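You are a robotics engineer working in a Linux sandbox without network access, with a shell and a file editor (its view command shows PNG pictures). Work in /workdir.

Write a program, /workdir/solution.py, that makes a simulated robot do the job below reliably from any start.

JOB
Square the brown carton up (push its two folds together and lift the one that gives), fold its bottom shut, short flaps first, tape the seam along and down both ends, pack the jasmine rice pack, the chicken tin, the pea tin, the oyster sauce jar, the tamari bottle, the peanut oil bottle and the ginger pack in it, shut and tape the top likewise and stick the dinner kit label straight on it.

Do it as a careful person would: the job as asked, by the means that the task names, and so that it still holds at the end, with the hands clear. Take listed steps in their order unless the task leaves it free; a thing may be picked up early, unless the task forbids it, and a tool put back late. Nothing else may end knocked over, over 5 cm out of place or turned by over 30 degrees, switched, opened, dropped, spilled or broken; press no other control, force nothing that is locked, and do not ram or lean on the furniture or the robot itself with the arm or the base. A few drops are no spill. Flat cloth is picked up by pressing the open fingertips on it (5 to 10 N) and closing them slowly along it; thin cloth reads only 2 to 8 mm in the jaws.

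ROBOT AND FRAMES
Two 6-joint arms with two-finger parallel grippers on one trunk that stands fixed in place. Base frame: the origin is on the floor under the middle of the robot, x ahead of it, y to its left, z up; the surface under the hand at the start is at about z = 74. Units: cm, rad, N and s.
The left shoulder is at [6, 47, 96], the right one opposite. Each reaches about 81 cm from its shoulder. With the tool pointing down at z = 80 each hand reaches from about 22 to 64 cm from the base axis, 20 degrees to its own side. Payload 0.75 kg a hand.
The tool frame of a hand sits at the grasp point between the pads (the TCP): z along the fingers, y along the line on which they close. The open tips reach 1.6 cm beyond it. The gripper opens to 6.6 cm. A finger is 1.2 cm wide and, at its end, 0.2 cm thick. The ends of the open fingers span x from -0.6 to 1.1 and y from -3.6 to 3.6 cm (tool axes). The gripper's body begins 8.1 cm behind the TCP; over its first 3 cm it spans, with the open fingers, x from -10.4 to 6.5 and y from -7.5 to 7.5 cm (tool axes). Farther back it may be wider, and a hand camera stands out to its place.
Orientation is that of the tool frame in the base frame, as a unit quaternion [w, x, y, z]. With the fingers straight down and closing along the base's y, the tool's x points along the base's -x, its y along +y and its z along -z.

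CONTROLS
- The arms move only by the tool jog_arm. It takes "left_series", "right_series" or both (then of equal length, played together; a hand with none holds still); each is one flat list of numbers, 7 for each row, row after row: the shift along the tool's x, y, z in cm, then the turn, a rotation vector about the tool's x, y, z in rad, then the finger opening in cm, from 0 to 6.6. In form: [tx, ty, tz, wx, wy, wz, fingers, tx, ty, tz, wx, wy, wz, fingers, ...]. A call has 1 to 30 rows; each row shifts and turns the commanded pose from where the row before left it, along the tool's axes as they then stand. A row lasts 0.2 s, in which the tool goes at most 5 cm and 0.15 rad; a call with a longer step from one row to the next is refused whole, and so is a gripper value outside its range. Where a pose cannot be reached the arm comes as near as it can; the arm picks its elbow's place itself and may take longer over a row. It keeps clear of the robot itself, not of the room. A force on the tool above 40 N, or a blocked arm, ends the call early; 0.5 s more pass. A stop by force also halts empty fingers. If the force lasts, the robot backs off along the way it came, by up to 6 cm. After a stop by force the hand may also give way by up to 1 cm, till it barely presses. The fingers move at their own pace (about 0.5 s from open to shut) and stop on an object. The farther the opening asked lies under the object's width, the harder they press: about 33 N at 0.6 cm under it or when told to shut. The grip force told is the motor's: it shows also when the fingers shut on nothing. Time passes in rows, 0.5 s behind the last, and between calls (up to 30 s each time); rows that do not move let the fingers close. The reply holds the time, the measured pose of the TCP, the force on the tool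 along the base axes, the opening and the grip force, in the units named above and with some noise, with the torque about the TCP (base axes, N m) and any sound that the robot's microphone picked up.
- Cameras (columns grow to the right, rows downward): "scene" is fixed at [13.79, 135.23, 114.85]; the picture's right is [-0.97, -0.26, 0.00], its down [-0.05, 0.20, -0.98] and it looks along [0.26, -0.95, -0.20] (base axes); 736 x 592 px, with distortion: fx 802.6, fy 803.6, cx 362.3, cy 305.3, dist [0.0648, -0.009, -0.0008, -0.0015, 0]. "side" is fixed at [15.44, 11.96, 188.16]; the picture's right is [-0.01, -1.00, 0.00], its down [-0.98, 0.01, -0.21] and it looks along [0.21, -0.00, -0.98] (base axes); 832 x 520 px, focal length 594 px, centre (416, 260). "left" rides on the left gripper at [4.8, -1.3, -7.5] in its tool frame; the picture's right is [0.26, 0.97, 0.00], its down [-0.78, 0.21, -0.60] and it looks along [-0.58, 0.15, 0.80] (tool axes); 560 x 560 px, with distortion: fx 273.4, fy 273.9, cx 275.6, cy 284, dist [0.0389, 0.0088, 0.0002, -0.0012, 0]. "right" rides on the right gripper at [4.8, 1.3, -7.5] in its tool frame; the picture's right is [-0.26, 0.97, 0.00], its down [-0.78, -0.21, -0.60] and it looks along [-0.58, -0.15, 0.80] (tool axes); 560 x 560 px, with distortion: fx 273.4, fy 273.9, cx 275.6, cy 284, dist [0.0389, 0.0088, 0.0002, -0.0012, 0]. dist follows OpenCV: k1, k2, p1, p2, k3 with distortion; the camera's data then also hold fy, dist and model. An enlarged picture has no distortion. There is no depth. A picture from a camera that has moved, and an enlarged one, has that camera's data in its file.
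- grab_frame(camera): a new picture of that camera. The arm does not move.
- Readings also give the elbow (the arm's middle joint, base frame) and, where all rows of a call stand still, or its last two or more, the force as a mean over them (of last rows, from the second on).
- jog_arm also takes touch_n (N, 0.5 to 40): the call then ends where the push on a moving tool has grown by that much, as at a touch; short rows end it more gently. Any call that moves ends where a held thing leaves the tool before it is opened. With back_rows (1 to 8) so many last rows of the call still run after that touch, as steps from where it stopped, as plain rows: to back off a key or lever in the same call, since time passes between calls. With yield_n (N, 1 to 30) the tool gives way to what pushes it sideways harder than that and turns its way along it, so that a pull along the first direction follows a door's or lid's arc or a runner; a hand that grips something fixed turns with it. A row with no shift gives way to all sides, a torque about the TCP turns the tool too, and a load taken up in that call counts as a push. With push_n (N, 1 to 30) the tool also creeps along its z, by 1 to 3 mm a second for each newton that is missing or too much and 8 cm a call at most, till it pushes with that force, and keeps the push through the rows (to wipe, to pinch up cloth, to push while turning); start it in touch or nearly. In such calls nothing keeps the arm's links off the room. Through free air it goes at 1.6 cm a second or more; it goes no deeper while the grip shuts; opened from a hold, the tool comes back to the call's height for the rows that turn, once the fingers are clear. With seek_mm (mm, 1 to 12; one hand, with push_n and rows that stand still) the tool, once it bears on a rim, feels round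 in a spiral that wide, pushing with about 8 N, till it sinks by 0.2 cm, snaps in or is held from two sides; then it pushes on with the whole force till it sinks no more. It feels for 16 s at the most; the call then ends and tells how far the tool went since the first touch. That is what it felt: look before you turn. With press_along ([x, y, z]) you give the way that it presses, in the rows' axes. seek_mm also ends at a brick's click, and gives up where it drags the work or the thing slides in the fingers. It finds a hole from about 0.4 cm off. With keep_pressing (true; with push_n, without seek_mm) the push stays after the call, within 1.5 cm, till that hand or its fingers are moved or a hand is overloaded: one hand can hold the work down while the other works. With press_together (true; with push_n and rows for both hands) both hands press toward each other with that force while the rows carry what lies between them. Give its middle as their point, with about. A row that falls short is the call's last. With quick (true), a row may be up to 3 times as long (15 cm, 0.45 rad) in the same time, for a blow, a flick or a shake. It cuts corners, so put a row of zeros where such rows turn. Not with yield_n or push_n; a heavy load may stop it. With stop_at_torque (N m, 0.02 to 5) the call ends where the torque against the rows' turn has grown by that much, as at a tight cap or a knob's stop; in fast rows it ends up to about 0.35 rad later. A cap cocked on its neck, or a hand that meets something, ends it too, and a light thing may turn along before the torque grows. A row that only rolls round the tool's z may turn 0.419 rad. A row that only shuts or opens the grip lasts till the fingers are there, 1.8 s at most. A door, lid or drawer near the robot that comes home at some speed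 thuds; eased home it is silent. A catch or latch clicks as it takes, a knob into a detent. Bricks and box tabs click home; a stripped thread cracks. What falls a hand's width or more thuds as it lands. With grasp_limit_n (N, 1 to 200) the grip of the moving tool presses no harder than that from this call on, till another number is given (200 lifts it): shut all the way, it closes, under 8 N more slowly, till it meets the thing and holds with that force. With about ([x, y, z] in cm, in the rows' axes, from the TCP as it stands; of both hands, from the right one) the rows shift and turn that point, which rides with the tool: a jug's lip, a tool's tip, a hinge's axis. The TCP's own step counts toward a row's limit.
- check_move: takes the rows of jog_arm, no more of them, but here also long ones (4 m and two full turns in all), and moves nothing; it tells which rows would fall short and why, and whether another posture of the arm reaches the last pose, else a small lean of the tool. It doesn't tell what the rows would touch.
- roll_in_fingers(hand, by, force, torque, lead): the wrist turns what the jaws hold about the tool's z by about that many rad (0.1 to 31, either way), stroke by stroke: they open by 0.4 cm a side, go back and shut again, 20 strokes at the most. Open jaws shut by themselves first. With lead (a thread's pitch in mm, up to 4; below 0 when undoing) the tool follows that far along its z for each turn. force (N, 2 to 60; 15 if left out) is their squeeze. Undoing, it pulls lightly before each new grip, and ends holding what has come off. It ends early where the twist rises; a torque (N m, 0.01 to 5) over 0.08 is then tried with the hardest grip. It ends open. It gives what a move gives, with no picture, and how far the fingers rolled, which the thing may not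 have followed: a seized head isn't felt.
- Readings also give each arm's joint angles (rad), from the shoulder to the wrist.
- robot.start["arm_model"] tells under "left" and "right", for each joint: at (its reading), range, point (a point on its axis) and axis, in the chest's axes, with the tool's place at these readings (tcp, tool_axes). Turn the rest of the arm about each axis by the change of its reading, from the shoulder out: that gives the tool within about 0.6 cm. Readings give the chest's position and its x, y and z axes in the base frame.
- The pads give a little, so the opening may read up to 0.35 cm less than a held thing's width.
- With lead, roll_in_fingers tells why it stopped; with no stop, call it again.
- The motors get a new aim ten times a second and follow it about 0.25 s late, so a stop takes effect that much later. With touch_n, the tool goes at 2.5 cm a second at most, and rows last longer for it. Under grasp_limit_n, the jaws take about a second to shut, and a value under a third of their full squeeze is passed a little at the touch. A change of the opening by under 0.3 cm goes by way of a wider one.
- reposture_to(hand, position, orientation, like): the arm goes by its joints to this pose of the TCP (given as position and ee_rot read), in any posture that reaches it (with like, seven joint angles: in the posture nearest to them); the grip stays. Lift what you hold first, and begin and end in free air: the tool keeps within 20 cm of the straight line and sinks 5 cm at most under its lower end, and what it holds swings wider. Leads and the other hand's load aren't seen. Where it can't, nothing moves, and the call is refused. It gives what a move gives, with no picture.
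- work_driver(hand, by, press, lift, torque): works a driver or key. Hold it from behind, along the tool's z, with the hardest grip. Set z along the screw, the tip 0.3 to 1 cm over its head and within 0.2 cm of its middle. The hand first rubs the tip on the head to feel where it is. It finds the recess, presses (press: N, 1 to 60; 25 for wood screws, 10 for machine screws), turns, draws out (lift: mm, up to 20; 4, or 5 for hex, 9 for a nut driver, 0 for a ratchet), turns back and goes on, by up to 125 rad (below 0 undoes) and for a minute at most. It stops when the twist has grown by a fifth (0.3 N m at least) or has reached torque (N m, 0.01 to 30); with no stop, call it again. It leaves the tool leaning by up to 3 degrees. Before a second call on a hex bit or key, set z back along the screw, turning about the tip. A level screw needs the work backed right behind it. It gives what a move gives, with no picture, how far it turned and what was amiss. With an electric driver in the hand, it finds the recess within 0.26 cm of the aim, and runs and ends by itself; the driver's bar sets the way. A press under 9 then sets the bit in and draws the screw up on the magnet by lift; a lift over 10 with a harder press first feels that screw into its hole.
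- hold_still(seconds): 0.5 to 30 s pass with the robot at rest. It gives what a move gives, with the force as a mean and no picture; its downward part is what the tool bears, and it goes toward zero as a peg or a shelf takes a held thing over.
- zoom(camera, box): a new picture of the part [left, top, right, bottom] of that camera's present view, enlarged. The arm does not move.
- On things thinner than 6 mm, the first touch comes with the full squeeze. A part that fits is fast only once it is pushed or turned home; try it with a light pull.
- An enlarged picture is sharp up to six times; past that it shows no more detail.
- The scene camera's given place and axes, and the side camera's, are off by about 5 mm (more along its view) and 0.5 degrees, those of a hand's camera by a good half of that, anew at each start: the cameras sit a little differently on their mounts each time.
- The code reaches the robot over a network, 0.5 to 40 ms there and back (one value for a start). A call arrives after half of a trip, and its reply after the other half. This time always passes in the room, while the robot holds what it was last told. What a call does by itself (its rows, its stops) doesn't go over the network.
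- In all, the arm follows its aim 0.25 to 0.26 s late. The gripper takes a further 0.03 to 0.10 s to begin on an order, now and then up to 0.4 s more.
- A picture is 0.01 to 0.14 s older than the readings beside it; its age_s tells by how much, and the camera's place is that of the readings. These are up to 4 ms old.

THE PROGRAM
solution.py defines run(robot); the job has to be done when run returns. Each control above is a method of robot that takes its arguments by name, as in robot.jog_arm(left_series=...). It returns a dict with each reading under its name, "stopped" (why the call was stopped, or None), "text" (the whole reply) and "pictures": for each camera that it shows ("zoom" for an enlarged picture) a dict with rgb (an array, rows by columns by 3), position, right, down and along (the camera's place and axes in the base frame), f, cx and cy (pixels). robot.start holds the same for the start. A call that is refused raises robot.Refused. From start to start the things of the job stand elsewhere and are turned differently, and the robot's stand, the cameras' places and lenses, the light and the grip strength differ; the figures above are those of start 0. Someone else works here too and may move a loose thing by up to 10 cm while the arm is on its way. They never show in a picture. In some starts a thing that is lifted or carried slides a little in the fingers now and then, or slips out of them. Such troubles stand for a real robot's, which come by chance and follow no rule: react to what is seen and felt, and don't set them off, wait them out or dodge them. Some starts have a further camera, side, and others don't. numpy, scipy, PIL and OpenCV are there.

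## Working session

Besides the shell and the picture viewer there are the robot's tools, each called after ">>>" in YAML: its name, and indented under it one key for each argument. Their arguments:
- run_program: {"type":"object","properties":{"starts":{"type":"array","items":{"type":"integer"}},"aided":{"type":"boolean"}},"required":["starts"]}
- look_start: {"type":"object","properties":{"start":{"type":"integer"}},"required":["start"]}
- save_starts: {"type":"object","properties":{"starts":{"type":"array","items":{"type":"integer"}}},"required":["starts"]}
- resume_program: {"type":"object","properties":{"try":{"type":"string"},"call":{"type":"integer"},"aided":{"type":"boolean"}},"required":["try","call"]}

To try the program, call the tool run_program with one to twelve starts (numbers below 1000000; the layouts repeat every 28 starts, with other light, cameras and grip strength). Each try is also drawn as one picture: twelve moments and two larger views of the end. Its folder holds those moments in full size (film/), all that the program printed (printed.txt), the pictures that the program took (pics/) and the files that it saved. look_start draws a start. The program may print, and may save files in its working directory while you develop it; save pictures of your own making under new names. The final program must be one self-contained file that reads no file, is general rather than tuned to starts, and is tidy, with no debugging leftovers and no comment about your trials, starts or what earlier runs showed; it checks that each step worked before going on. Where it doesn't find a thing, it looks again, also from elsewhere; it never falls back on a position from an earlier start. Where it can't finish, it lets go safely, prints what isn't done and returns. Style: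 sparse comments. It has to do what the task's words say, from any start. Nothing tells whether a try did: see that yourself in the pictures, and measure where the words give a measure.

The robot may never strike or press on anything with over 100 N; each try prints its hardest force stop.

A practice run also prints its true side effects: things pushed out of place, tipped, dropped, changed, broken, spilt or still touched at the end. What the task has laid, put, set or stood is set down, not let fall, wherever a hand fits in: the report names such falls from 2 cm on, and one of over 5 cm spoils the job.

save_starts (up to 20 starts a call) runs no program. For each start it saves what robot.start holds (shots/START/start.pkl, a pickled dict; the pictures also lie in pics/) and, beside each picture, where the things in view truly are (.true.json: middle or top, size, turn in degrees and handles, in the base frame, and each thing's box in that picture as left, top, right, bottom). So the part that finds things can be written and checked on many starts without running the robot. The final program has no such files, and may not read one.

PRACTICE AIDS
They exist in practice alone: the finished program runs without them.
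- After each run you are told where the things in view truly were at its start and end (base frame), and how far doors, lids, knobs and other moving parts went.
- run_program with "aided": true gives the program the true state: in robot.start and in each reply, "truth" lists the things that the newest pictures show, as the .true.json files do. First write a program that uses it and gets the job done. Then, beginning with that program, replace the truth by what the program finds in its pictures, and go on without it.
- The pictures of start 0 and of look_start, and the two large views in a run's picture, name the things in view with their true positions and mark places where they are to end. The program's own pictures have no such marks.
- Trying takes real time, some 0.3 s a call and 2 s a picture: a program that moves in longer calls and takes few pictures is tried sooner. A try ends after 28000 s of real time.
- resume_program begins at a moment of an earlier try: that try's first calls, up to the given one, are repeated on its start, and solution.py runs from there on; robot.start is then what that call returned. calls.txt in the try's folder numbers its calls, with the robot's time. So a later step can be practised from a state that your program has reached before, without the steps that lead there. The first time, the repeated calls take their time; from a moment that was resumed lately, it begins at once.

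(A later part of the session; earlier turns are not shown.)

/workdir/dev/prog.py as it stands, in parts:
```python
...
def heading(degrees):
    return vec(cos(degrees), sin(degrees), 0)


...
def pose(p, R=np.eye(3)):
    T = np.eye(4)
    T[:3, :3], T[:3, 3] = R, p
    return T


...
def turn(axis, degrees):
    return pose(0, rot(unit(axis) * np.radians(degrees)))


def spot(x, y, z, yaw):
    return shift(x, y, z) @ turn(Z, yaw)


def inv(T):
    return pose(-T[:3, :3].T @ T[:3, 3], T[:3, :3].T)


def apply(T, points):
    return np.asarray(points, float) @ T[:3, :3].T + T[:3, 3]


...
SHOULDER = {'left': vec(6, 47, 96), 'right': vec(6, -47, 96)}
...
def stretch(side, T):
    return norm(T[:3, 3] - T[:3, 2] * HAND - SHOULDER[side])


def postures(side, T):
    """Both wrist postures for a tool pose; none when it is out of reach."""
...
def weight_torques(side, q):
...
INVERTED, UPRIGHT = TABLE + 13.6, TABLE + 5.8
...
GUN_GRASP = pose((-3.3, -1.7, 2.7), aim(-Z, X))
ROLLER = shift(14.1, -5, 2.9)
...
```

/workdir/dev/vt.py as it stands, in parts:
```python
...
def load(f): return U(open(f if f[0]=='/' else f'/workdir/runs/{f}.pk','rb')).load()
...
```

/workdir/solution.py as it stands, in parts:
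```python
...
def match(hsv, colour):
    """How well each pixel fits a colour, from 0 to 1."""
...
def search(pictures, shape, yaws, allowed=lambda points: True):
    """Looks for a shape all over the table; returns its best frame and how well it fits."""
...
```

```bash
cd /workdir; grep -E '^2(5[7-9]|6[0-9]|[7-9][0-9]) |^30[0-9] |^31[0-9] ' runs/076_start28/moves.txt | cut -c1-200 | sed 's/tape:1804 run_gun//; s/ S=.*C(/ C(/'; python3 - <<'E'
import pickle
s=pickle.load(open('/workdir/shots/0/start.pkl','rb')); print(s['arm_model']['right']); print(s.keys())
E
```

```text
257 438.5 :1752 swing:1731 | r (67.8,-18.2,96.7) e(0.3,-0.1,0.8) F[-1, -1, -1] g2.18 R(14.9,-0.3,-2.2)T(14.7,-0.0,-1.8)t93 C(44.7,6.0,87.7) y148 t90
258 439.6 :1754 roll:1739 | r (66.0,-17.4,94.5) e(0.3,-0.4,-0.9) F[22, 1, -10] g2.18 R(12.8,-0.5,-4.0)T(12.8,-0.1,-3.8)t92 P2+0.2 C(44.6,5.9,87.7) y148 t90
259 440.4 :1754 roll:1739 | r (65.8,-17.3,95.1) e(0.1,-0.4,-0.4) F[19, -1, -10] g2.19 R(12.7,-0.7,-3.7)T(12.7,-0.3,-3.9)t92 P5+0.2 C(44.6,5.9,87.7) y148 t90
260 441.1 :1754 roll:1739 | r (65.7,-17.2,95.4) e(-0.0,-0.2,-0.0) F[22, -1, -9] g2.25 R(12.5,-0.7,-3.3)T(12.7,-0.2,-3.7)t93 P6-0.4 C(44.5,5.8,87.7) y148 t90
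261 442.0 :1754 roll:1739 | r (65.5,-16.9,95.9) e(-0.2,0.1,-0.5) F[17, -2, -10] g2.39 R(11.8,-0.8,-1.7)T(12.7,-0.4,-3.7)t92 P6-1.7 C(44.5,5.8,87.7) y148 t90
262 442.9 :1754 roll:1739 | r (65.5,-16.7,96.8) e(-0.2,0.3,-0.5) F[15, -3, -11] g2.49 R(11.5,-0.5,0.4)T(12.6,-0.3,-2.7)t92 P6-1.9 C(44.5,5.8,87.7) y148 t90
263 443.9 :1754 roll:1739 | r (65.6,-16.9,98.0) e(-0.1,0.0,-0.3) F[18, -3, -11] g2.5 R(11.6,-0.4,2.4)T(12.7,0.1,-1.1)t92 P6-1.2 C(44.4,5.8,87.8) y148 t90
264 445.6 :1755 swing:1731 | r (67.9,-18.0,101.2) e(0.4,0.1,-1.0) F[5, 2, -12] g2.5 R(14.5,0.1,3.2)T(16.0,0.5,-0.0)t92 C(44.5,5.9,87.7) y148 t90
265 446.7 :1758 swing:1731 | r (66.2,-16.6,97.5) e(0.0,0.0,0.0) F[-11, -2, -3] g2.5 R(12.9,-0.3,-2.0)T(14.6,-0.2,-5.1)t89 C(44.6,5.8,87.7) y148 t90
266 448.3 :1758 swing:1731 | r (65.8,-16.9,96.5) e(0.0,0.0,0.0) F[-11, -3, -2] g2.5 R(12.9,-0.9,-3.4)T(14.5,-0.9,-6.4)t87 C(44.7,5.8,87.6) y148 t90
268 461.4 :1758 swing:1731 | r (52.1,-7.6,113.4) e(0.5,0.2,-1.6) F[12, 7, -5] g2.19 R(9.7,-0.1,2.4)T(9.8,0.8,2.4)t92 C(44.7,5.8,87.6) y148 t90
271 463.6 :1760 swing:1731 | r (50.9,-7.3,113.6) e(0.0,0.1,0.1) F[11, 6, -4] g2.19 R(10.1,-0.2,2.5)T(10.2,0.0,2.4)t90 C(44.7,5.8,87.6) y148 t90
272 464.5 :1762 roll:1739 | r (50.8,-7.4,113.1) e(-0.1,-0.0,0.6) F[2, 3, 5] g2.19 R(10.0,-0.2,1.9)T(9.9,-0.2,1.9)t91 P3+0.2 C(44.7,5.9,87.6) y148 t90
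273 465.2 :1762 roll:1739 | r (50.7,-7.4,112.8) e(-0.2,-0.1,0.4) F[-1, -2, 7] g2.19 R(10.0,-0.4,1.7)T(10.0,-0.3,1.7)t90 P6+0.6 C(44.7,5.8,87.6) y148 t90
274 465.9 :1762 roll:1739 | r (50.8,-7.4,112.5) e(-0.1,-0.1,0.1) F[-3, -4, 10] g2.19 R(9.9,-0.6,1.4)T(9.8,-0.4,1.3)t90 P8-0.9 C(44.7,5.8,87.6) y148 t90
275 467.3 :1762 roll:1739 | r (49.1,-6.0,112.6) e(0.7,-0.4,0.2) F[8, 3, 10] g2.19 R(8.0,-0.1,1.4)T(7.8,-0.2,1.4)t89 P8-2.9 C(44.7,5.8,87.6) y148 t90
276 469.0 :1762 roll:1739 | r (45.6,-3.8,112.5) e(0.5,-0.3,0.1) F[7, 5, 11] g2.19 R(3.7,-0.2,1.4)T(3.5,-0.2,1.4)t89 P8-3.2 C(44.7,5.8,87.6) y148 t90
277 470.7 :1762 roll:1739 | r (42.2,-1.7,112.6) e(0.5,-0.4,0.1) F[6, 4, 12] g2.19 R(-0.1,-0.2,1.4)T(-0.4,-0.3,1.4)t89 P8-2.0 C(44.7,5.8,87.6) y148 t90
278 472.2 :1763 | l (33.5,16.8,104.1) e(0.6,-0.3,3.2) F[4, -6, 2] g6.59 C(44.7,5.8,87.6) y148 t90
279 474.0 :1765 roll:1739 | r (38.1,0.9,112.6) e(0.3,-0.3,0.1) F[6, 7, 15] g2.19 R(-4.5,-0.3,1.4)T(-4.7,-0.4,1.4)t89 P8-2.0 C(44.7,5.8,87.6) y148 t90
280 476.8 :1766 | l (49.6,6.7,103.1) e(0.5,-0.5,5.2) F[-13, 6, -3] g6.59 C(44.6,5.8,87.6) y148 t90
281 478.6 :1767 | l (47.6,1.3,100.3) e(0.5,-0.9,5.4) F[2, -1, 4] g6.59 C(44.6,5.8,87.6) y148 t90
282 479.7 :1768 | l (47.0,1.8,95.9) e(-0.1,-0.4,1.0) F[2, -1, 4] g6.59 P10-3.2 C(44.6,5.8,87.6) y148 t90
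283 481.2 :1769 roll:1739 | r (35.4,2.5,112.7) e(0.1,-0.3,0.2) F[1, -2, 11] g2.19 R(-7.7,-0.4,1.5)T(-7.8,-0.6,1.4)t89 P8-2.1 C(44.6,5.8,87.6) y148 t90
284 482.5 :1769 roll:1739 | r (33.7,3.6,112.6) e(0.1,-0.3,0.1) F[-1, -6, 9] g2.19 R(-9.8,-0.2,1.4)T(-9.7,-0.3,1.3)t89 P8-0.1 C(44.5,5.8,87.7) y148 t90
285 485.5 :1770 swing:1731 | r (25.4,9.6,112.8) e(0.7,0.2,-0.4) F[-1, -11, -5] g2.19 R(-14.0,0.4,2.1)T(-14.0,0.1,2.0)t89 C(44.7,5.8,87.6) y148 t90
286 488.2 :1772 swing:1731 | r (15.3,15.4,100.7) e(0.1,-0.0,0.2) F[2, -12, -2] g2.19 R(-14.4,-0.1,-1.1)T(-14.0,-0.3,-1.3)t90 C(44.7,5.8,87.6) y148 t90
287 489.3 :1774 roll:1739 | r (17.9,14.2,99.0) e(0.9,-0.2,-1.5) F[-1, 13, -10] g2.19 R(-11.4,-0.2,-2.4)T(-12.5,-0.8,-2.4)t89 P2-1.0 C(46.0,5.0,87.6) y147 
288 490.0 :1774 roll:1739 | r (18.4,13.8,100.0) e(1.4,-0.6,-0.5) F[-1, 15, -9] g2.19 R(-10.8,-0.3,-1.5)T(-12.5,-0.9,-1.5)t90 P5-3.5 C(46.6,4.7,87.6) y147 
289 490.8 :1774 roll:1739 | r (18.7,13.4,100.1) e(1.7,-0.9,-0.5) F[-2, 13, -9] g2.19 R(-10.3,-0.3,-1.3)T(-12.5,-0.8,-1.5)t90 P6-5.3 C(47.0,4.4,87.6) y147 
290 491.7 :1774 roll:1739 | r (19.0,13.3,100.1) e(2.0,-1.0,0.7) F[0, 2, 0] g2.19 R(-10.2,-0.1,-1.6)T(-12.6,-0.6,-1.9)t91 P6-4.7 C(47.1,4.3,87.6) y147 t90
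291 492.6 :1774 roll:1739 | r (19.0,13.4,98.8) e(2.0,-1.0,0.4) F[0, -2, 0] g2.19 R(-10.2,-0.1,-2.9)T(-12.6,-0.8,-3.2)t91 P6-5.3 C(47.2,4.3,87.6) y147 t90
292 493.5 :1774 roll:1739 | r (19.0,13.3,97.7) e(2.0,-1.0,0.5) F[0, 2, 0] g2.19 R(-10.1,-0.1,-3.9)T(-12.6,-0.6,-4.2)t91 P6-5.3 C(47.2,4.3,87.6) y147 t90
293 494.8 :1772 swing:1731 | r (16.0,15.9,100.2) e(0.5,-0.1,-0.3) F[0, -2, -9] g2.19 R(-14.1,0.8,-1.7)T(-16.7,0.3,-1.8)t90 C(47.2,4.3,87.6) y147 t90
294 495.9 :1774 roll:1739 | r (18.3,14.6,99.7) e(1.0,-0.2,-0.9) F[-1, 14, -9] g2.19 R(-11.4,0.5,-1.8)T(-13.7,-0.2,-1.9)t89 P3-2.0 C(47.2,4.3,87.6) y147 t9
295 496.6 :1774 roll:1739 | r (18.9,14.2,100.2) e(1.6,-0.7,-0.3) F[-1, 14, -7] g2.19 R(-10.5,0.4,-1.2)T(-13.0,-0.1,-1.3)t90 P6-4.9 C(47.2,4.3,87.6) y147 t
296 497.4 :1774 roll:1739 | r (19.4,13.9,99.9) e(2.0,-1.0,-0.6) F[-1, 14, -8] g2.19 R(-10.0,0.3,-1.5)T(-12.6,-0.2,-1.6)t90 P8-7.2 C(47.3,4.3,87.6) y147 t9
297 498.4 :1774 roll:1739 | r (19.5,13.8,99.8) e(2.2,-1.0,0.4) F[0, -1, 0] g2.19 R(-9.9,0.4,-1.7)T(-12.6,-0.3,-1.9)t91 P8-7.4 C(47.5,4.1,87.6) y146 t90
298 499.3 :1774 roll:1739 | r (19.8,13.8,98.9) e(2.5,-1.0,0.6) F[-1, 2, 0] g2.19 R(-9.6,0.6,-2.5)T(-12.5,-0.2,-2.8)t91 P8-6.9 C(47.7,4.0,87.6) y146 t90
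299 500.2 :1774 roll:1739 | r (20.0,13.7,97.8) e(2.7,-1.2,0.6) F[0, 2, 0] g2.19 R(-9.4,0.5,-3.7)T(-12.5,-0.4,-3.9)t91 P8-8.0 C(47.9,3.9,87.6) y146 t90
300 501.3 :1772 swing:1731 | r (15.9,14.9,99.9) e(1.0,0.0,-0.7) F[0, -1, -11] g2.19 R(-13.7,-0.1,-1.9)T(-16.9,-1.1,-2.2)t90 C(47.9,3.9,87.6) y146 t90
301 502.5 :1774 roll:1739 | r (17.4,13.4,100.1) e(0.8,-0.3,-0.4) F[-1, 14, -9] g2.19 R(-11.5,-0.9,-1.5)T(-14.6,-1.9,-1.7)t90 P3-1.8 C(47.9,3.9,87.6) y146 
302 503.2 :1774 roll:1739 | r (18.2,13.0,100.3) e(1.6,-0.8,-0.2) F[-1, 12, -8] g2.19 R(-10.6,-1.1,-1.2)T(-13.5,-2.0,-1.2)t90 P6-4.7 C(47.9,3.9,87.6) y146 
303 503.9 :1774 roll:1739 | r (18.8,12.6,99.9) e(2.2,-1.2,-0.6) F[-1, 12, -10] g2.19 R(-9.7,-1.1,-1.3)T(-12.9,-1.9,-1.6)t90 P8-7.9 C(47.9,3.9,87.6) y146 t
304 504.8 :1774 roll:1739 | r (19.1,12.4,99.9) e(2.5,-1.4,0.5) F[-1, -2, 0] g2.19 R(-9.4,-1.1,-1.5)T(-12.5,-1.9,-1.6)t91 P8-8.3 C(47.9,3.9,87.6) y146 t90
305 505.8 :1774 roll:1739 | r (19.2,12.5,99.0) e(2.6,-1.3,0.6) F[-1, 1, 0] g2.19 R(-9.4,-0.9,-2.5)T(-12.6,-1.8,-2.9)t91 P8-7.2 C(48.0,3.9,87.6) y146 t90
306 506.7 :1774 roll:1739 | r (19.5,12.4,97.7) e(2.9,-1.3,0.4) F[-1, -1, 0] g2.19 R(-9.2,-1.0,-3.8)T(-12.5,-2.0,-4.1)t91 P8-8.4 C(48.1,3.8,87.6) y146 t90
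307 511.3 :1776 swing:1731 | r (24.8,10.2,115.0) e(0.4,0.6,-1.2) F[1, 2, -9] g2.19 R(-17.9,0.4,3.8)T(-21.9,-0.7,3.7)t88 C(48.1,3.8,87.6) y146 t90
309 519.2 :1777 return_gun:1705 | r (48.2,-36.0,113.1) e(0.1,0.1,-0.6) F[-2, 2, -1] g2.19 R(35.3,-20.1,6.1)T(32.8,-19.4,5.9)t94 C(48.1,3.8,87.6) y146 t90
310 520.7 :1777 return_gun:1706 | r (48.1,-36.0,96.6) e(-0.0,0.0,-0.2) F[2, 1, -1] g2.19 R(35.4,-20.0,-10.3)T(32.7,-19.4,-10.8)t94 C(48.1,3.8,87.6) y146 t
311 524.9 :1777 return_gun:1708 | r (41.8,-37.0,76.8) e(0.1,-0.0,-0.8) F[8, 2, -6] g2.19 R(34.2,-18.6,-18.9)T(31.9,-17.9,-16.7)t10 C(48.1,3.8,87.6) y146 t
312 526.2 :1777 return_gun:1712 | r (40.5,-37.4,76.1) e(0.1,-0.2,-0.6) F[6, 1, -1] g4.5 C(48.1,3.8,87.6) y146 t90
313 527.9 :1777 return_gun:1713 | r (45.6,-39.2,95.4) e(0.2,0.0,-1.3) F[0, 0, -5] g4.5 C(48.1,3.8,87.6) y146 t90
314 529.2 :1778 | l (47.4,11.9,105.0) e(0.3,-0.3,4.1) F[12, -4, 2] g6.59 C(48.1,3.8,87.6) y146 t90
315 532.8 :1779 | l (34.7,42.3,108.7) e(0.9,0.3,1.1) F[7, -2, 4] g6.59 C(48.1,3.8,87.6) y146 t90
316 539.3 tape:1805 tape_shares:1784 measure:1086 look:985 | r (27.0,-6.4,105.9) e(0.4,0.2,-1.2) F[1, 1, -4] g6.58 C(48.1,3.8,87.6) y146 t90
319 542.3 tape:1805 tape_shares:1789 look:985 | r (37.1,-6.3,106.2) e(0.2,0.3,-1.2) F[-5, -11, -3] g6.58 C(48.1,3.8,87.6) y146 t90
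{'at': [0.95417, 0.52168, 0.0, 1.04353, -0.00035, 1.59069, 0.95278], 'range': [[-3.05433, 3.05433], [-1.81514, 1.22173], [0.0, 0.0], [0.03491, 3.10669], [-3.05433, 3.05433], [-1.8326, 2.19911], [-3.05433, 3.05433]], 'point': [[6.0, -47.0, -4.8], [6.0, -47.0, 0.0], [6.0, -47.0, 0.0], [17.63, -30.59, 23.04], [29.2, -14.27, 23.15], [34.98, -6.11, 23.21], [34.89, -6.24, 12.73]], 'axis': [[0.0, 0.0, 1.0], [-0.8159, 0.5782, 0.0], [0.0, 0.0, 0.0], [-0.8159, 0.5782, 0.0], [0.5782, 0.8159, 0.0055], [-0.8159, 0.5782, -0.0003], [-0.0081, -0.0119, -0.9999]], 'slides': [False, False, False, False, False, False, False], 'tcp': [34.82, -6.35, 3.23], 'tool_axes': [[-1.0, -0.0006, 0.0073], [-0.0007, 0.9999, -0.0119], [-0.0073, -0.0119, -0.9999]]}
dict_keys(['stopped', 'text', 'time', 'left_position', 'left_ee_rot', 'left_contact_force', 'left_wrist_torque', 'left_finger_gap', 'left_grip_force', 'left_joint angles', 'left_elbow', 'right_position', 'right_ee_rot', 'right_contact_force', 'right_wrist_torque', 'right_finger_gap', 'right_grip_force', 'right_joint angles', 'right_elbow', 'chest position', 'chest axes', 'pictures', 'arm_model'])
```

```bash
cd /workdir; grep -h 'run_gun:176[678] ' runs/076*/moves.txt | awk '{print $1,$4,$7,$8,$9,$10,$11,$13}' | paste - - - | cut -c1-220; grep -E '^2[0-5][0-9] .*\| l|!!' runs/076_start28/moves.txt | sed 's/ [A-Z]=.*C(/ C(/' | cut -c1-170 | tail -32 | head -24
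```

```text
280 run_gun:1766 (49.6,6.7,103.1) e(0.5,-0.5,5.2) F[-13, 6, -3] S=92	281 run_gun:1767 (47.6,1.3,100.3) e(0.5,-0.9,5.4) F[2, -1, 4] S=92	282 run_gun:1768 (47.0,1.8,95.9) e(-0.1,-0.4,1.0) F[2, -1, 4] P10-3.2
250 run_gun:1766 (48.4,6.5,98.0) e(-0.0,0.0,0.1) F[-10, 5, -2] S=92	251 run_gun:1767 (46.3,1.4,95.1) e(-0.2,-0.1,0.2) F[3, 0, 6] S=92	252 run_gun:1768 (46.3,1.4,95.0) e(-0.2,-0.1,0.1) F[9, -7, 26] P10+1.0
536 run_gun:1766 (48.4,6.5,90.5) e(-0.3,-0.2,0.4) F[0, 1, 3] S=92	537 run_gun:1767 (46.5,1.5,87.2) e(-0.2,-0.1,0.1) F[2, 0, 5] S=92	538 run_gun:1768 (46.5,1.4,87.1) e(-0.2,-0.2,-0.0) F[1, 0, 25] P10-0.6
304 run_gun:1766 (48.4,6.7,98.1) e(-0.1,0.1,0.2) F[-10, 6, -1] S=92	305 run_gun:1767 (46.2,1.6,95.1) e(-0.2,-0.1,0.2) F[1, 0, 4] S=92	306 run_gun:1768 (46.1,1.5,95.0) e(-0.3,-0.1,0.1) F[7, -4, 26] P10+0.9
589 run_gun:1766 (47.0,7.3,90.4) e(-0.2,-0.0,0.2) F[-9, 6, 2] S=92	590 run_gun:1767 (45.1,2.4,87.3) e(-0.2,0.0,0.2) F[1, 2, 4] S=92	591 run_gun:1768 (45.0,2.4,87.1) e(-0.2,0.1,-0.0) F[3, -1, 22] P10+0.3
261 run_gun:1766 (48.9,7.0,98.1) e(-0.1,0.0,0.2) F[-12, 6, -2] S=92	262 run_gun:1767 (47.0,1.9,95.2) e(0.0,-0.1,0.3) F[2, -1, 4] S=92	263 run_gun:1768 (46.9,2.0,94.6) e(-0.0,0.0,-0.3) F[13, -10, 24] P10-0.8
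548 run_gun:1766 (47.3,7.2,90.2) e(0.1,-0.1,0.0) F[-9, 6, 2] S=92	549 run_gun:1767 (45.1,2.2,87.2) e(-0.1,-0.1,0.1) F[2, 0, 4] S=92	550 run_gun:1768 (45.1,2.2,86.8) e(-0.1,-0.0,-0.4) F[6, -6, 21] P10+0.4
263 run_gun:1766 (48.6,7.3,98.0) e(-0.0,0.1,0.1) F[-11, 6, -3] S=92	264 run_gun:1767 (46.6,2.2,94.8) e(-0.0,0.0,-0.1) F[3, 0, 5] S=92	265 run_gun:1768 (46.6,2.2,94.8) e(-0.0,0.0,-0.1) F[5, -5, 23] P10+0.1
561 run_gun:1766 (47.4,7.5,89.9) e(0.0,-0.1,-0.2) F[-6, 4, 2] bt=90	562 run_gun:1767 (45.1,2.5,87.0) e(-0.2,-0.1,-0.1) F[2, -1, 5] S=92	563 run_gun:1768 (45.2,2.5,87.0) e(-0.2,-0.1,-0.2) F[7, -4, 25] P10+0.3
290 run_gun:1766 (48.2,6.4,98.0) e(0.1,0.2,0.1) F[-12, 7, -1] S=92	291 run_gun:1767 (46.1,1.0,95.2) e(-0.0,-0.3,0.3) F[3, -2, 5] S=92	292 run_gun:1768 (46.0,1.1,95.1) e(-0.1,-0.2,0.2) F[10, -7, 27] P10+0.2
580 run_gun:1766 (48.6,5.7,90.7) e(0.1,-0.2,0.6) F[-9, 6, 0] S=92	581 run_gun:1767 (46.5,0.7,87.5) e(-0.1,-0.2,0.3) F[4, -2, 4] S=92	582 run_gun:1768 (46.5,0.7,87.3) e(-0.0,-0.2,0.2) F[5, -5, 22] P10+0.1
262 run_gun:1766 (48.1,7.1,97.9) e(-0.2,0.2,-0.0) F[-10, 6, -2] S=92	263 run_gun:1767 (45.9,1.8,94.9) e(-0.3,-0.0,-0.0) F[2, -1, 4] S=92	264 run_gun:1768 (45.9,1.8,94.8) e(-0.4,-0.0,-0.2) F[5, -4, 22] P10+0.8
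549 run_gun:1766 (47.2,7.1,90.1) e(-0.1,-0.1,-0.0) F[-9, 6, 1] S=92	550 run_gun:1767 (45.2,2.1,87.1) e(-0.1,-0.1,-0.0) F[2, -1, 3] S=92	551 run_gun:1768 (45.2,2.2,86.9) e(-0.2,-0.0,-0.2) F[5, -5, 23] P10+0.8
277 run_gun:1766 (48.5,6.6,97.9) e(0.1,0.1,-0.0) F[-11, 7, -3] S=92	278 run_gun:1767 (46.4,1.3,95.0) e(-0.1,-0.1,0.0) F[4, -1, 6] S=92	279 run_gun:1768 (46.3,1.3,94.9) e(-0.1,-0.2,-0.0) F[2, -2, 24] P10+0.7
560 run_gun:1766 (48.7,6.1,90.3) e(0.1,-0.3,0.2) F[-6, 5, 1] S=92	561 run_gun:1767 (46.7,1.2,87.1) e(0.1,-0.2,-0.0) F[3, -1, 4] S=92	562 run_gun:1768 (46.7,1.2,87.0) e(0.1,-0.2,-0.1) F[3, -4, 24] P10+0.6
312 run_gun:1766 (49.0,6.0,103.6) e(0.6,-0.5,5.7) F[-13, 6, -3] S=90	313 run_gun:1767 (47.0,0.6,100.8) e(0.6,-0.9,5.9) F[2, 0, 4] S=90	314 run_gun:1768 (46.9,1.3,96.1) e(0.5,-0.1,1.2) F[-6, 4, 0] P10-3.6
283 run_gun:1766 (47.7,6.4,97.7) e(-0.2,-0.3,-0.2) F[-11, 5, -1] S=92	284 run_gun:1767 (45.4,1.1,95.1) e(-0.4,-0.6,0.2) F[5, -2, 7] S=92	285 run_gun:1768 (45.4,1.2,95.0) e(-0.5,-0.6,0.1) F[7, -7, 28] P10-0.6
568 run_gun:1766 (46.3,6.6,90.1) e(-0.3,-0.6,-0.0) F[-8, 5, 2] S=92	569 run_gun:1767 (44.1,1.6,87.3) e(-0.5,-0.7,0.2) F[1, 0, 5] S=92	570 run_gun:1768 (44.1,1.7,87.2) e(-0.5,-0.6,0.1) F[4, -4, 25] P10-0.7
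200 311.8 square:1457 bring:1443 | l (32.2,8.2,100.9) e(0.1,-0.4,0.7) F[7, -4, 17] g0.26 | r (46.3,-10.2,100.1) e(0.3,-0.0,0.2) F[5, 0, 12] g0.24  C(44.2,5.5,87.9) y146 t
201 313.3 square:1458 | l (32.2,8.5,100.0) e(0.0,-0.1,-0.3) F[0, -1, 5] g4.52  C(44.0,5.8,87.8) y146 t90
202 314.2 square:1459 | l (35.3,12.5,104.7) e(0.2,-0.1,-0.4) F[0, 1, -5] g4.51  C(44.0,5.8,87.8) y146 t90
203 316.9 square:1460 measure:1086 look:985 | l (36.3,11.3,118.6) e(-0.2,-0.3,-0.1) F[0, 0, -5] g6.63  C(44.0,5.8,87.8) y146 t90
207 321.7 shut_bottom:1518 fold_short_flap:1476 | l (26.9,4.9,104.0) e(-0.1,-0.1,-0.3) F[2, -1, 3] g0.02  C(44.0,5.8,87.7) y146 t90
208 325.0 shut_bottom:1518 fold_short_flap:1477 | l (30.1,1.9,90.3) e(0.1,-0.2,-0.1) F[10, -12, 1] g0.02  C(43.8,6.1,87.7) y146 t90
210 337.7 shut_bottom:1518 fold_short_flap:1480 | l (32.5,1.0,103.9) e(-0.0,0.2,-0.3) F[-1, 0, -5] g0.02  C(43.8,6.1,87.7) y146 t90
211 342.0 shut_bottom:1520 take_flap:1412 | l (37.9,9.9,104.8) e(-0.2,0.1,-0.0) F[1, -2, 4] g4.5  C(43.8,6.1,87.7) y146 t90
212 343.4 shut_bottom:1520 take_flap:1415 | l (39.1,9.0,100.9) e(-0.1,0.1,-0.1) F[1, -2, 4] g4.5  C(43.8,6.1,87.7) y146 t90
213 344.3 shut_bottom:1520 take_flap:1416 | l (39.1,8.9,100.8) e(-0.1,-0.0,-0.2) F[2, -3, 6] g0.26  C(43.9,6.1,87.7) y146 t90
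220 369.6 shut_bottom:1525 | l (39.2,9.2,100.6) e(0.0,0.2,-0.4) F[-2, 5, -1] g4.05  C(43.9,6.1,87.6) y145 t90
221 370.5 shut_bottom:1526 | l (37.9,9.7,104.5) e(-0.2,-0.0,-0.2) F[0, 1, -4] g4.05  C(43.9,6.1,87.6) y145 t90
223 378.1 shut_bottom:1527 | l (33.5,42.1,107.4) e(-0.3,0.1,-0.2) F[1, 0, 3] g6.58  C(43.9,6.1,87.6) y145 t90
227 385.1 shut_bottom:1534 | l (44.7,11.8,101.3) e(-0.4,0.2,0.2) F[-13, 7, -4] g6.58  C(43.9,6.1,87.6) y145 t90
229 389.0 shut_bottom:1535 | l (44.0,10.6,100.1) e(-0.2,0.2,-0.1) F[7, -3, 3] g6.58 | r (31.0,-8.9,100.3) e(0.1,0.2,-0.1) F[-4, -7, 0] g6.54  C(43.9,6.1,87.6) y145 t90
230 391.4 shut_bottom:1536 | l (39.6,3.9,95.6) e(-0.2,-0.3,0.9) F[4, -4, 10] g6.55 | r (35.6,-2.2,96.0) e(0.3,0.6,1.0) F[-3, -3, 6] g6.54 C(44.1,6.0,87.6) y146 t90
232 394.6 shut_bottom:1538 hold_seam:1497 | l (41.0,9.3,104.3) e(0.1,0.1,-0.4) F[-1, 1, -5] g6.61 C(44.7,6.0,87.6) y148 t90
233 398.6 shut_bottom:1538 hold_seam:1499 straddle_seam:1489 | l (35.1,5.1,103.8) e(-0.2,0.0,-0.3) F[5, -10, 2] g6.61 C(44.8,6.0,87.6) y148 t90
234 400.4 shut_bottom:1538 hold_seam:1499 straddle_seam:1490 | l (34.0,3.2,95.6) e(0.1,0.2,0.7) F[0, 2, 10] g6.61 C(44.7,5.8,87.6) y148 t90
235 401.5 shut_bottom:1538 hold_seam:1499 straddle_seam:1491 | l (34.0,3.3,95.0) e(0.1,0.3,0.1) F[3, -1, 24] g6.5 P9+1.7 C(44.7,5.9,87.7) y148 t90
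   !! 265 stopped in row 3 (right hand): the force on the tool passed its limit at 40 N (the readings are from after the stop); the commanded pose is now the measured one
   !! 266 stopped in row 6 (right hand): the force on the tool passed its limit at 40 N (the readings are from after the stop); the commanded pose is now the measured one
   !! 356 stopped in row 2 (right hand): the arm was blocked; the commanded pose is now the measured one
   !! 358 stopped in row 2 (right hand): the force on the tool passed its limit at 40 N (the readings are from after the stop); the commanded pose is now the measured one
```

```bash
cd /workdir; cat > dev/yw.py <<'E'
import re,sys,glob
for pat in sys.argv[2:]:
  for d in sorted(glob.glob(f'/workdir/runs/{pat}*')):
    out=[];last=None
    for l in open(d+'/moves.txt'):
        m=re.match(r'\d+ [\d.]+ (\w+):(\d+)( \w+:\d+)?.* y([-\d]+)',l)
        if m and re.search(sys.argv[1],m[1]):
            y=(int(m[4])+90)%180-90
            if y!=last: out.append(f'{m[2][-2:]}{"/"+m[3][-2:] if m[3] else ""}:{y}'); last=y
    print(d[-11:].replace('start',''),*out)
E
python3 dev/yw.py shut_bottom 074 076; python3 dev/yw.py 'shut_top|spread' 076 | cut -c1-150; grep -n '' runs/076_start28/solution.py | sed -n '1518,1538p' | cut -c1-90
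```

```text
/074_1 70/36:-36 70/37:-35 75:-36 76/39:-35 77:-36 89:-35 90:-32
074_10 70/36:-35 90:-29
074_11 70/36:-39 70/37:-38 70/39:-37 72/74:-40 89:-38 91/54:-37 91/56:-33
074_12 70/36:-36 70/37:-35 72/74:-36 74:-37 76/37:-36 76/39:-37 89:-36
074_13 70/36:-35 70/37:-34 74:-35 89:-34 90:-33
074_14 70/36:-36 75:-37 76/36:-36 89:-34 90:-32
074_15 70/36:-35 76/37:-34 90:-32 91/54:-31
074_17 70/36:-36 70/39:-35 74:-36 75:-37 76/36:-36 89:-35 90:-34
074_19 70/36:-37 75:-38 76/36:-37 89:-36 90:-33
074_24 70/36:-35 70/39:-34 74:-35 89:-34 90:-32 91/56:-31
074_25 70/36:-34 70/37:-33 70/39:-31 72/70:-29 72/74:-33 74:-34 89:-33 90:-32
074_27 70/36:-37 90:-33
076_28 18/76:-34 22:-35 36:-34 37:-32
076_30 18/76:-36 24/77:-37 24/80:-36 36:-33 37:-32
076_31 18/76:-35 36:-33 37:-31
076_32 18/76:-36 37:-33
076_33 18/76:-34 18/77:-33 36:-32 37:-27 38/97:-26
076_34 18/76:-34 24/77:-35 36:-34 37:-32
076_35 18/76:-36 18/77:-35 37:-33 38/97:-32 38/99:-31
076_36 18/76:-35 36:-33 37:-31 38/97:-30
076_37 18/76:-36 36:-35 37:-30 38/97:-29
076_44 18/76:-34 37:-31
076_46 18/76:-36 18/80:-35 24/77:-36 36:-35 37:-33 38/99:-32
076_48 18/76:-35 18/77:-34 24/76:-35 37:-32 38/04:-31 37:-24
076_28
076_30 83:-34 85:-35 87:-34 85:-33
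076_31 83:-34 85:-33 87:-34 26/05:-33
076_32 83:-34 85:-35 87:-34 85:-33 87:-34 26/05:-33 35/01:-34
076_33
076_34 83:-35 87:-34 85:-33
076_35 83:-34 87:-33 85:-32
076_36 83:-33 87:-32 85:-31 87:-32
076_37 83:-34 87:-33 87:-34 26/05:-33
076_44
076_46 83:-34 85:-32 87:-33 26/05:-32
076_48
1518:    fold_short_flap(cell, left)
1519:    for count in tries(3, 'a short flap stands up again'):
1520:        take_flap(cell, left, steadying)
1521:        if not count:
1522:            right.fingers(4)
1523:            right.back(6)
1524:        fold_short_flap(cell, right)
1525:        left.fingers(4)
1526:        left.back(4)
1527:        left.park()
1528:        if cell.flaps_down(cell.measure(right, 2, 10), (FAR, NEAR), (10, 35, 55)) and
1529:            break
1530:        right.park()
1531:    for _ in tries(3, 'the long flaps do not stay down'):
1532:        for arm in cell.arms:
1533:            arm.grip = OPEN
1534:            arm.reach(shift(0, 0, 1) @ folding(arm.sign, 0, 4), folding(arm.sign, 0),
1535:        cell.both(lambda s: [folding(s, 0, 2.5)])
1536:        cell.both(lambda s: [folding(s, angle) for angle in range(0, 92, 13)], 6)
1537:        right.move(folding(-1, 91, x=5), speed=6)
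1538:        if hold_seam(cell):
```

```bash
cd /workdir; cat dry.sh dev/dry2.py; cat src/i_run.py
```

```text
#!/bin/bash
# dry.sh starts... : compact dry run on two cores
cd /workdir/dev; python3 -c "import vt"; A=("$@"); n=$((${#A[@]}/2))
python3 dry2.py ${A[@]:0:$n} > /tmp/d0.txt 2>&1 & sleep 2; python3 dry2.py ${A[@]:$n} > /tmp/d1.txt 2>&1; wait
grep -hv "^    " /tmp/d0.txt /tmp/d1.txt | sed -E 's/^([0-9]+):( [0-9]+)+ /\1:/; s/\| [0-9]+s .*/ok/' | cut -c1-200 | tr '\n' ' '
"""kinematic dry run of the whole job with perception stubbed: python3 dev/dry2.py [-v] starts"""
from vt import *
import prog,layouts,traceback
from mock import Mock
V='-v' in sys.argv; N=next((int(a[2:]) for a in sys.argv if a[:2]=='-n'),99); tiles=[]

def plot(c,k,F0):
    z=3.4; im=np.full((230,400,3),255,np.uint8); px=lambda p:np.int32(np.stack([210-z*np.array(p)[...,1],230-z*(np.array(p)[...,0]-14)],-1))
    def poly(p): return cv2.convexHull(px(apply(p.frame,p.half*([(cos(a),sin(a),s) for a in range(0,360,30) for s in(-1,1)] if p.curved else list(itertools.product((-1,1),repeat=3))))))
    for p in F0[1]:
        if clearance([p],[block((0,-99,70),(99,99,83))])<0: cv2.fillConvexPoly(im,poly(p),(235,225,210))
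    cv2.polylines(im,[px([[c.front,-60],[c.front,c.edge],[90,c.edge]])],False,(0,0,0))
    for p in F0[2]: cv2.polylines(im,[poly(p)],True,(160,90,0))
    for i,(t,F) in enumerate(zip(c.things,F0[0])):
        for p in t.parts(): cv2.polylines(im,[poly(p)],True,(0,130,0))
        cv2.line(im,px(F[:2,3]),px(t.frame[:2,3]),(255,0,0)); cv2.putText(im,str(i),px(F[:2,3])+(-4,4),0,.4,(0,0,255))
    cv2.putText(im,str(k),(370,20),0,.6,(0,0,0)); im[-1]=im[:,-1]=0; tiles.append(im); sheet(tiles,min(4,len(tiles)))

def fake_survey(c):
    T=layouts.load(c.robot.k); t=T['brown carton']; c.carton=Carton.lying(*t['centre'][:2],t['yaw']+90)
    for a in c.arms: a.park()
    for a in c.arms*('-s' in sys.argv): c.overview(a); c.tour(a,apply(c.carton.bed,(0,-8,0)))
    for th in c.groceries: th.frame=tpose(T,th.name) if th.name in T else spot(60,30,74,0)
    c.feeder.frame=tpose(T,'dinner kit label'); x,y=c.feeder.frame[:2,3]; c.gun.frame=spot(x-22,y-3,74,0); c.unseen=[]
    c.edge=max(y+84,max(th.frame[1,3] for th in c.groceries)+4); c.front=min(31.5,max(21.5,x-43))
    f=f'/workdir/data/lay{c.robot.k}.pkl'
    if os.path.exists(f):
        d=pickle.load(open(f,'rb')); c.edge,c.front=d['edge'],d['front']
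        for th in c.things: th.frame=d[th.name]
prog.survey=fake_survey
class P:
    def __init__(s,a): s.place=a.at@MOUNT[a.side]; s.rgb=0; V and 'tape_gaps' in str(traceback.extract_stack()) and print('eye',apply(inv(a.hands.carton.top),s.place[:3,3]))
    hsv=project=lambda s,x:x
    pick=lambda s,i,x:x
def pic(c,a,*k): c.wait(.5); c.robot.pics+=1; return P(a)
Cell.picture=pic
Cell.sight=lambda c,t,a:(pic(c,a),0)[1]
prog.fit=lambda P,b,g,*a:(vec(*g),len(g)!=4,100)
Arm.clasp=lambda a,w:(a.fingers(w),True)[1]
_r=Arm.reach
def reach(a,*way):
    r=a.entry(way)[0]
    if r<.07:
        print('room %.2f'%r,traceback.extract_stack()[-2][1:3],a.side)
        for T in way*bool(r<=0): print('   %.1f'%stretch(a.side,T),postures(a.side,T)[:1])
    _r(a,*way)
Arm.reach=reach
exec(open('/workdir/dev/stubs.py').read())
for k in map(int,[a for a in sys.argv[1:] if a[0]!='-']):
    m=Mock(k); m.k=k; c=Cell(m); o=f'{k}:'; t0=time.time(); W={}
    def watch():
        L,R=(arm_parts(s,m.q[s],m.g[s]) for s in SIDES); loose=[p for t in c.things if all(t is not a.held and (t.frame is None or norm(t.frame[:2,3]-m.T[a.side][:2,3])>(5 if t in c.groceries else 12)) for a in c.arms) for p in t.parts()]
        for n,g in(('hh',clearance(L,R)),('plat',clearance(L+R,FURNITURE[:1])),('thing',clearance(L+R,loose))): W[n]=min(W.get(n,(9,0)),(g,[x.lineno for x in traceback.extract_stack()[1:3]]))
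    if V: m.watch=watch
    for n,f in list(steps(c))[:N]:
        t=m.t; W.clear()
        if n=='make room': choose_sites(c); F0=[t.frame for t in c.things],workroom(c),c.carton.parts()
        try: f(c)
        except Trouble as e: o+=f' FAIL {n}: {e} '+str([(x.name,x.lineno) for x in traceback.extract_tb(e.__traceback__)[1:-1]]); break
        o+=f' {m.t-t:.0f}'+''.join(f'[{n} {a} {b:.1f} {l}]' for a,(b,l) in W.items() if b<(0 if a=='thing' else .7))
    plot(c,k,F0); print(o,f'| {m.t:.0f}s {m.n} calls {m.pics} pics cpu {time.time()-t0:.0f}',flush=True)
# ---- The job ----

def steps(cell):
    yield 'find everything', survey
    yield 'make room', lambda cell: make_room(cell, workroom(cell))
    yield 'lay the carton ready', slide_to_bed
    yield 'open the carton', open_up
    yield 'stand it up', stand_up
    yield 'square it', square
    yield 'fold the bottom', shut_bottom
    yield 'tape the bottom', tape
    yield 'make room for packing', lambda cell: make_room(cell, packing_room(cell))
    yield 'turn the carton over', turn_over
    yield 'spread the top flaps', spread_flaps
    for thing in cell.groceries:
        yield f'pack the {thing.name}', lambda cell, thing=thing: pack(cell, thing)
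    yield 'fold the top', shut_top
    yield 'tape the top', tape
    yield 'stick the label on', label


def let_go(cell):
    """Puts back what the hands hold and takes them clear."""
    for arm in cell.arms[::-1]:
        if arm.held is cell.gun:
            arm.slide(0, 0, 8, speed=8)
            return_gun(cell)
        elif arm.held in cell.groceries:
            arm.move(arm.within_reach(shift(0, 0, max(0, 97 - arm.goal[2, 3])) @ arm.goal), speed=10)
            place(arm, arm.source, 5)
        elif clearance(arm.parts(arm.q), cell.loose()) < 2:
            arm.carry()
            arm.fingers(arm.gap + 1)
            arm.move(arm.within_reach(shift(0, 0, 4) @ arm.goal @ shift(0, 0, -5)), speed=8)
        arm.park()


def gather(cell):
    """Finds what has slipped out of the fingers and stands up what has fallen over."""
    for thing in cell.things:
        if thing.lost:
            cell.unseen = [UNSEEN]
            cell.find(thing, cell.arms)
            cell.unseen = []
    for thing in cell.groceries:
        stand_again(cell, thing)


def attempt(cell, step):
    for remaining in range(4, -1, -1):
        try:
            gather(cell)
            return step(cell)
        except (Trouble, cell.robot.Refused) as trouble:
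            print(trouble)
            if not remaining or step in (stand_up, square, shut_bottom, tape, turn_over, spread_flaps, shut_top, label):
                raise
            let_go(cell)


def run(robot):
    cell = Cell(robot)
    pending = list(steps(cell))
    try:
        while pending:
            attempt(cell, pending[0][1])
            pending.pop(0)
    except (Trouble, robot.Refused) as trouble:
        print(f'Stopped because {trouble}. Not done:', ', '.join(name for name, _ in pending))
        with contextlib.suppress(Trouble, robot.Refused):
            let_go(cell)
```

```bash
cd /workdir/dev; cat > tq.py <<'E'
from prog import *
hold=inv(GUN_GRASP)
def roller(top,x,z,a): return top @ pose((x,0,z), np.column_stack([-Z, X, -Y])) @ turn(Z, a) @ inv(hold @ ROLLER)
def tq(T):
    q=postures('right',T)[0]; com=apply(T@hold,(4.15,1.1,2.9))
    return weight_torques('right',q)[1]+3.2*(com-SHOULDER['right'])@heading(np.degrees(q[0]))/100
for z in (INVERTED,UPRIGHT):
  for x,y,yaw in [(40,-2,-31),(40,-2,-35),(40,-2,-40),(40,-4,-40),(40,-4,-43),(39,-4,-40),(38,-4,-40),(38,-2,-37),(37,-2,-35)]:
    top=spot(x,y,z+5.6,yaw); f=roller(top,14.5,-2.8,-62); a=next((a for a in range(72, 54, -2) if roller(top,-12.4,-4.5, a)[2, 3] > 93.5), 54); n=roller(top,-14.5,-1.2,a)
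    print(z,x,y,yaw,'far %.1f %.2f'%(stretch('right',f),tq(f)),'(-53: %.2f -44: %.2f)'%(tq(roller(top,14.5,-2.8,-53)),tq(roller(top,14.5,-2.8,-44))),'up %.2f'%tq(roller(top,14.5,3.5,-62)),'top %.2f'%tq(roller(top,9,4,0)),'near %.1f %.2f'%(stretch('right',n),tq(n)),apply(n,-20*Z).round(),'%.2f'%tq(roller(top,-14.5,2.5,25)))
E
python3 tq.py; cat mock.py | head -50
```

```text
87.6 40 -2 -31 far 52.1 12.15 (-53: 11.96 -44: 11.73) up 12.00 top 9.45 near 43.8 10.32 [  4.  -4. 101.] 8.96
87.6 40 -2 -35 far 49.6 11.67 (-53: 11.49 -44: 11.26) up 11.50 top 9.17 near 46.3 10.81 [  4.  -1. 101.] 9.31
87.6 40 -2 -40 far 46.4 11.08 (-53: 10.89 -44: 10.67) up 10.87 top 8.84 near 49.4 11.40 [  4.   2. 101.] 9.77
87.6 40 -4 -40 far 46.0 10.95 (-53: 10.76 -44: 10.52) up 10.74 top 8.55 near 47.4 10.96 [  4.   0. 101.] 9.30
87.6 40 -4 -43 far 44.1 10.59 (-53: 10.40 -44: 10.17) up 10.36 top 8.35 near 49.2 11.31 [  5.   2. 101.] 9.58
87.6 39 -4 -40 far 45.0 10.74 (-53: 10.55 -44: 10.31) up 10.52 top 8.35 near 47.4 10.94 [  3.   0. 101.] 9.24
87.6 38 -4 -40 far 44.0 10.54 (-53: 10.34 -44: 10.10) up 10.30 top 8.15 near 47.5 10.93 [  2.   0. 101.] 9.18
87.6 38 -2 -37 far 46.3 11.03 (-53: 10.84 -44: 10.61) up 10.82 top 8.65 near 47.6 11.02 [  2.   0. 101.] 9.38
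87.6 37 -2 -35 far 46.7 11.07 (-53: 10.87 -44: 10.64) up 10.86 top 8.59 near 46.5 10.78 [  1.  -1. 101.] 9.15
79.8 40 -2 -31 far 52.7 12.32 (-53: 12.16 -44: 11.94) up 12.18 top 9.69 near 41.8 10.14 [ 7. -5. 97.] 9.24
79.8 40 -2 -35 far 50.2 11.89 (-53: 11.72 -44: 11.50) up 11.72 top 9.43 near 44.1 10.57 [ 7. -3. 97.] 9.58
79.8 40 -2 -40 far 47.1 11.33 (-53: 11.16 -44: 10.95) up 11.13 top 9.11 near 47.0 11.09 [ 7. -0. 97.] 10.01
79.8 40 -4 -40 far 46.7 11.21 (-53: 11.03 -44: 10.81) up 11.00 top 8.83 near 45.0 10.66 [ 7. -2. 97.] 9.56
79.8 40 -4 -43 far 44.8 10.87 (-53: 10.70 -44: 10.48) up 10.65 top 8.64 near 46.7 10.98 [ 7. -0. 97.] 9.82
79.8 39 -4 -40 far 45.7 11.02 (-53: 10.84 -44: 10.61) up 10.80 top 8.64 near 45.0 10.64 [ 6. -2. 97.] 9.50
79.8 38 -4 -40 far 44.8 10.82 (-53: 10.64 -44: 10.42) up 10.60 top 8.45 near 45.0 10.61 [ 5. -2. 97.] 9.45
79.8 38 -2 -37 far 47.1 11.28 (-53: 11.11 -44: 10.89) up 11.08 top 8.92 near 45.3 10.73 [ 5. -2. 97.] 9.64
79.8 37 -2 -35 far 47.4 11.32 (-53: 11.14 -44: 10.92) up 11.12 top 8.87 near 44.1 10.50 [ 4. -3. 97.] 9.42
"""kinematic stand-in for the robot"""
import sys,pickle,copy; sys.path.insert(0,'/workdir/dev')
import kin,numpy as np
from scipy.spatial.transform import Rotation
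class Mock:
    class Refused(Exception): pass
    def __init__(s,start):
        s.start=pickle.load(open(f'/workdir/shots/{start%28}/start.pkl','rb')); import layouts; s.start['truth']=list(layouts.load(start%28).values())
        s.q={k:kin.joints(s.start,k) for k in kin.SIDES}; s.T={k:kin.chain(k,s.q[k])[0] for k in kin.SIDES}; s.g={k:6.6 for k in kin.SIDES}; s.t=0; s.n=0; s.pics=0; s.watch=None
    def reply(s):
        s.n+=1; r={'stopped':None,'time':s.t,'truth':s.start['truth'],'text':''}
        for k in kin.SIDES:
            g=-1 if k=='left' else 1
            r.update({k+'_joint angles':np.insert(s.q[k]*[g,1,1,g,1,g],2,0),k+'_finger_gap':s.g[k],k+'_contact_force':[0,0,0],k+'_wrist_torque':[0,0,0],k+'_grip_force':21})
        return r
    def jog_arm(s,left_series=None,right_series=None,**o):
        S={k:np.reshape(v,(-1,7)) for k,v in(('left',left_series),('right',right_series)) if v is not None}
        for i in range(len(next(iter(S.values())))):
            for k,rows in S.items():
                r=rows[i]; assert np.linalg.norm(r[:3])<=5 and np.linalg.norm(r[3:6])<=.15 and 0<=r[6]<=6.6 and len(rows)<=30
                s.T[k]=s.T[k]@kin.pose(r[:3],kin.rot(r[3:6])); s.g[k]=r[6]
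                q=min(kin.postures(k,s.T[k]),key=lambda p:np.abs(p-s.q[k]).sum(),default=None)
                if q is None: print('MOCK: out of reach',k,s.T[k][:3,3].round(1)); continue
                if kin.ease(q)<0 or np.abs(q-s.q[k]).max()>.7 and abs(q[4])>.15: print('MOCK: limit/jump',[(x.name,x.lineno) for x in __import__('traceback').extract_stack()[1:4]],k,s.q[k].round(2).tolist(),q.round(2).tolist())
                s.q[k]=q
            s.t+=.2
            if s.watch: s.watch()
        s.t+=.5; return s.reply()
    def hold_still(s,seconds): assert .5<=seconds<=30; s.t+=seconds; return s.reply()
    def grab_frame(s,camera): s.pics+=1; s.n+=1; return {'stopped':None,'pictures':{camera:s.start['pictures'][camera]},'truth':s.start['truth']}
if __name__=='__main__':
    import runpy,os; os.makedirs('/tmp/dry',exist_ok=True); os.chdir('/tmp/dry')
    for n in map(int,sys.argv[1:]):
        m=Mock(n); low=[200]
        def w(): low[0]=min(low[0],*[m.T[k][2,3] for k in kin.SIDES])
        m.watch=w; runpy.run_path('/workdir/solution.py')['run'](m); print(n,'ok',round(m.t),m.n,'lowest',round(low[0]))
```

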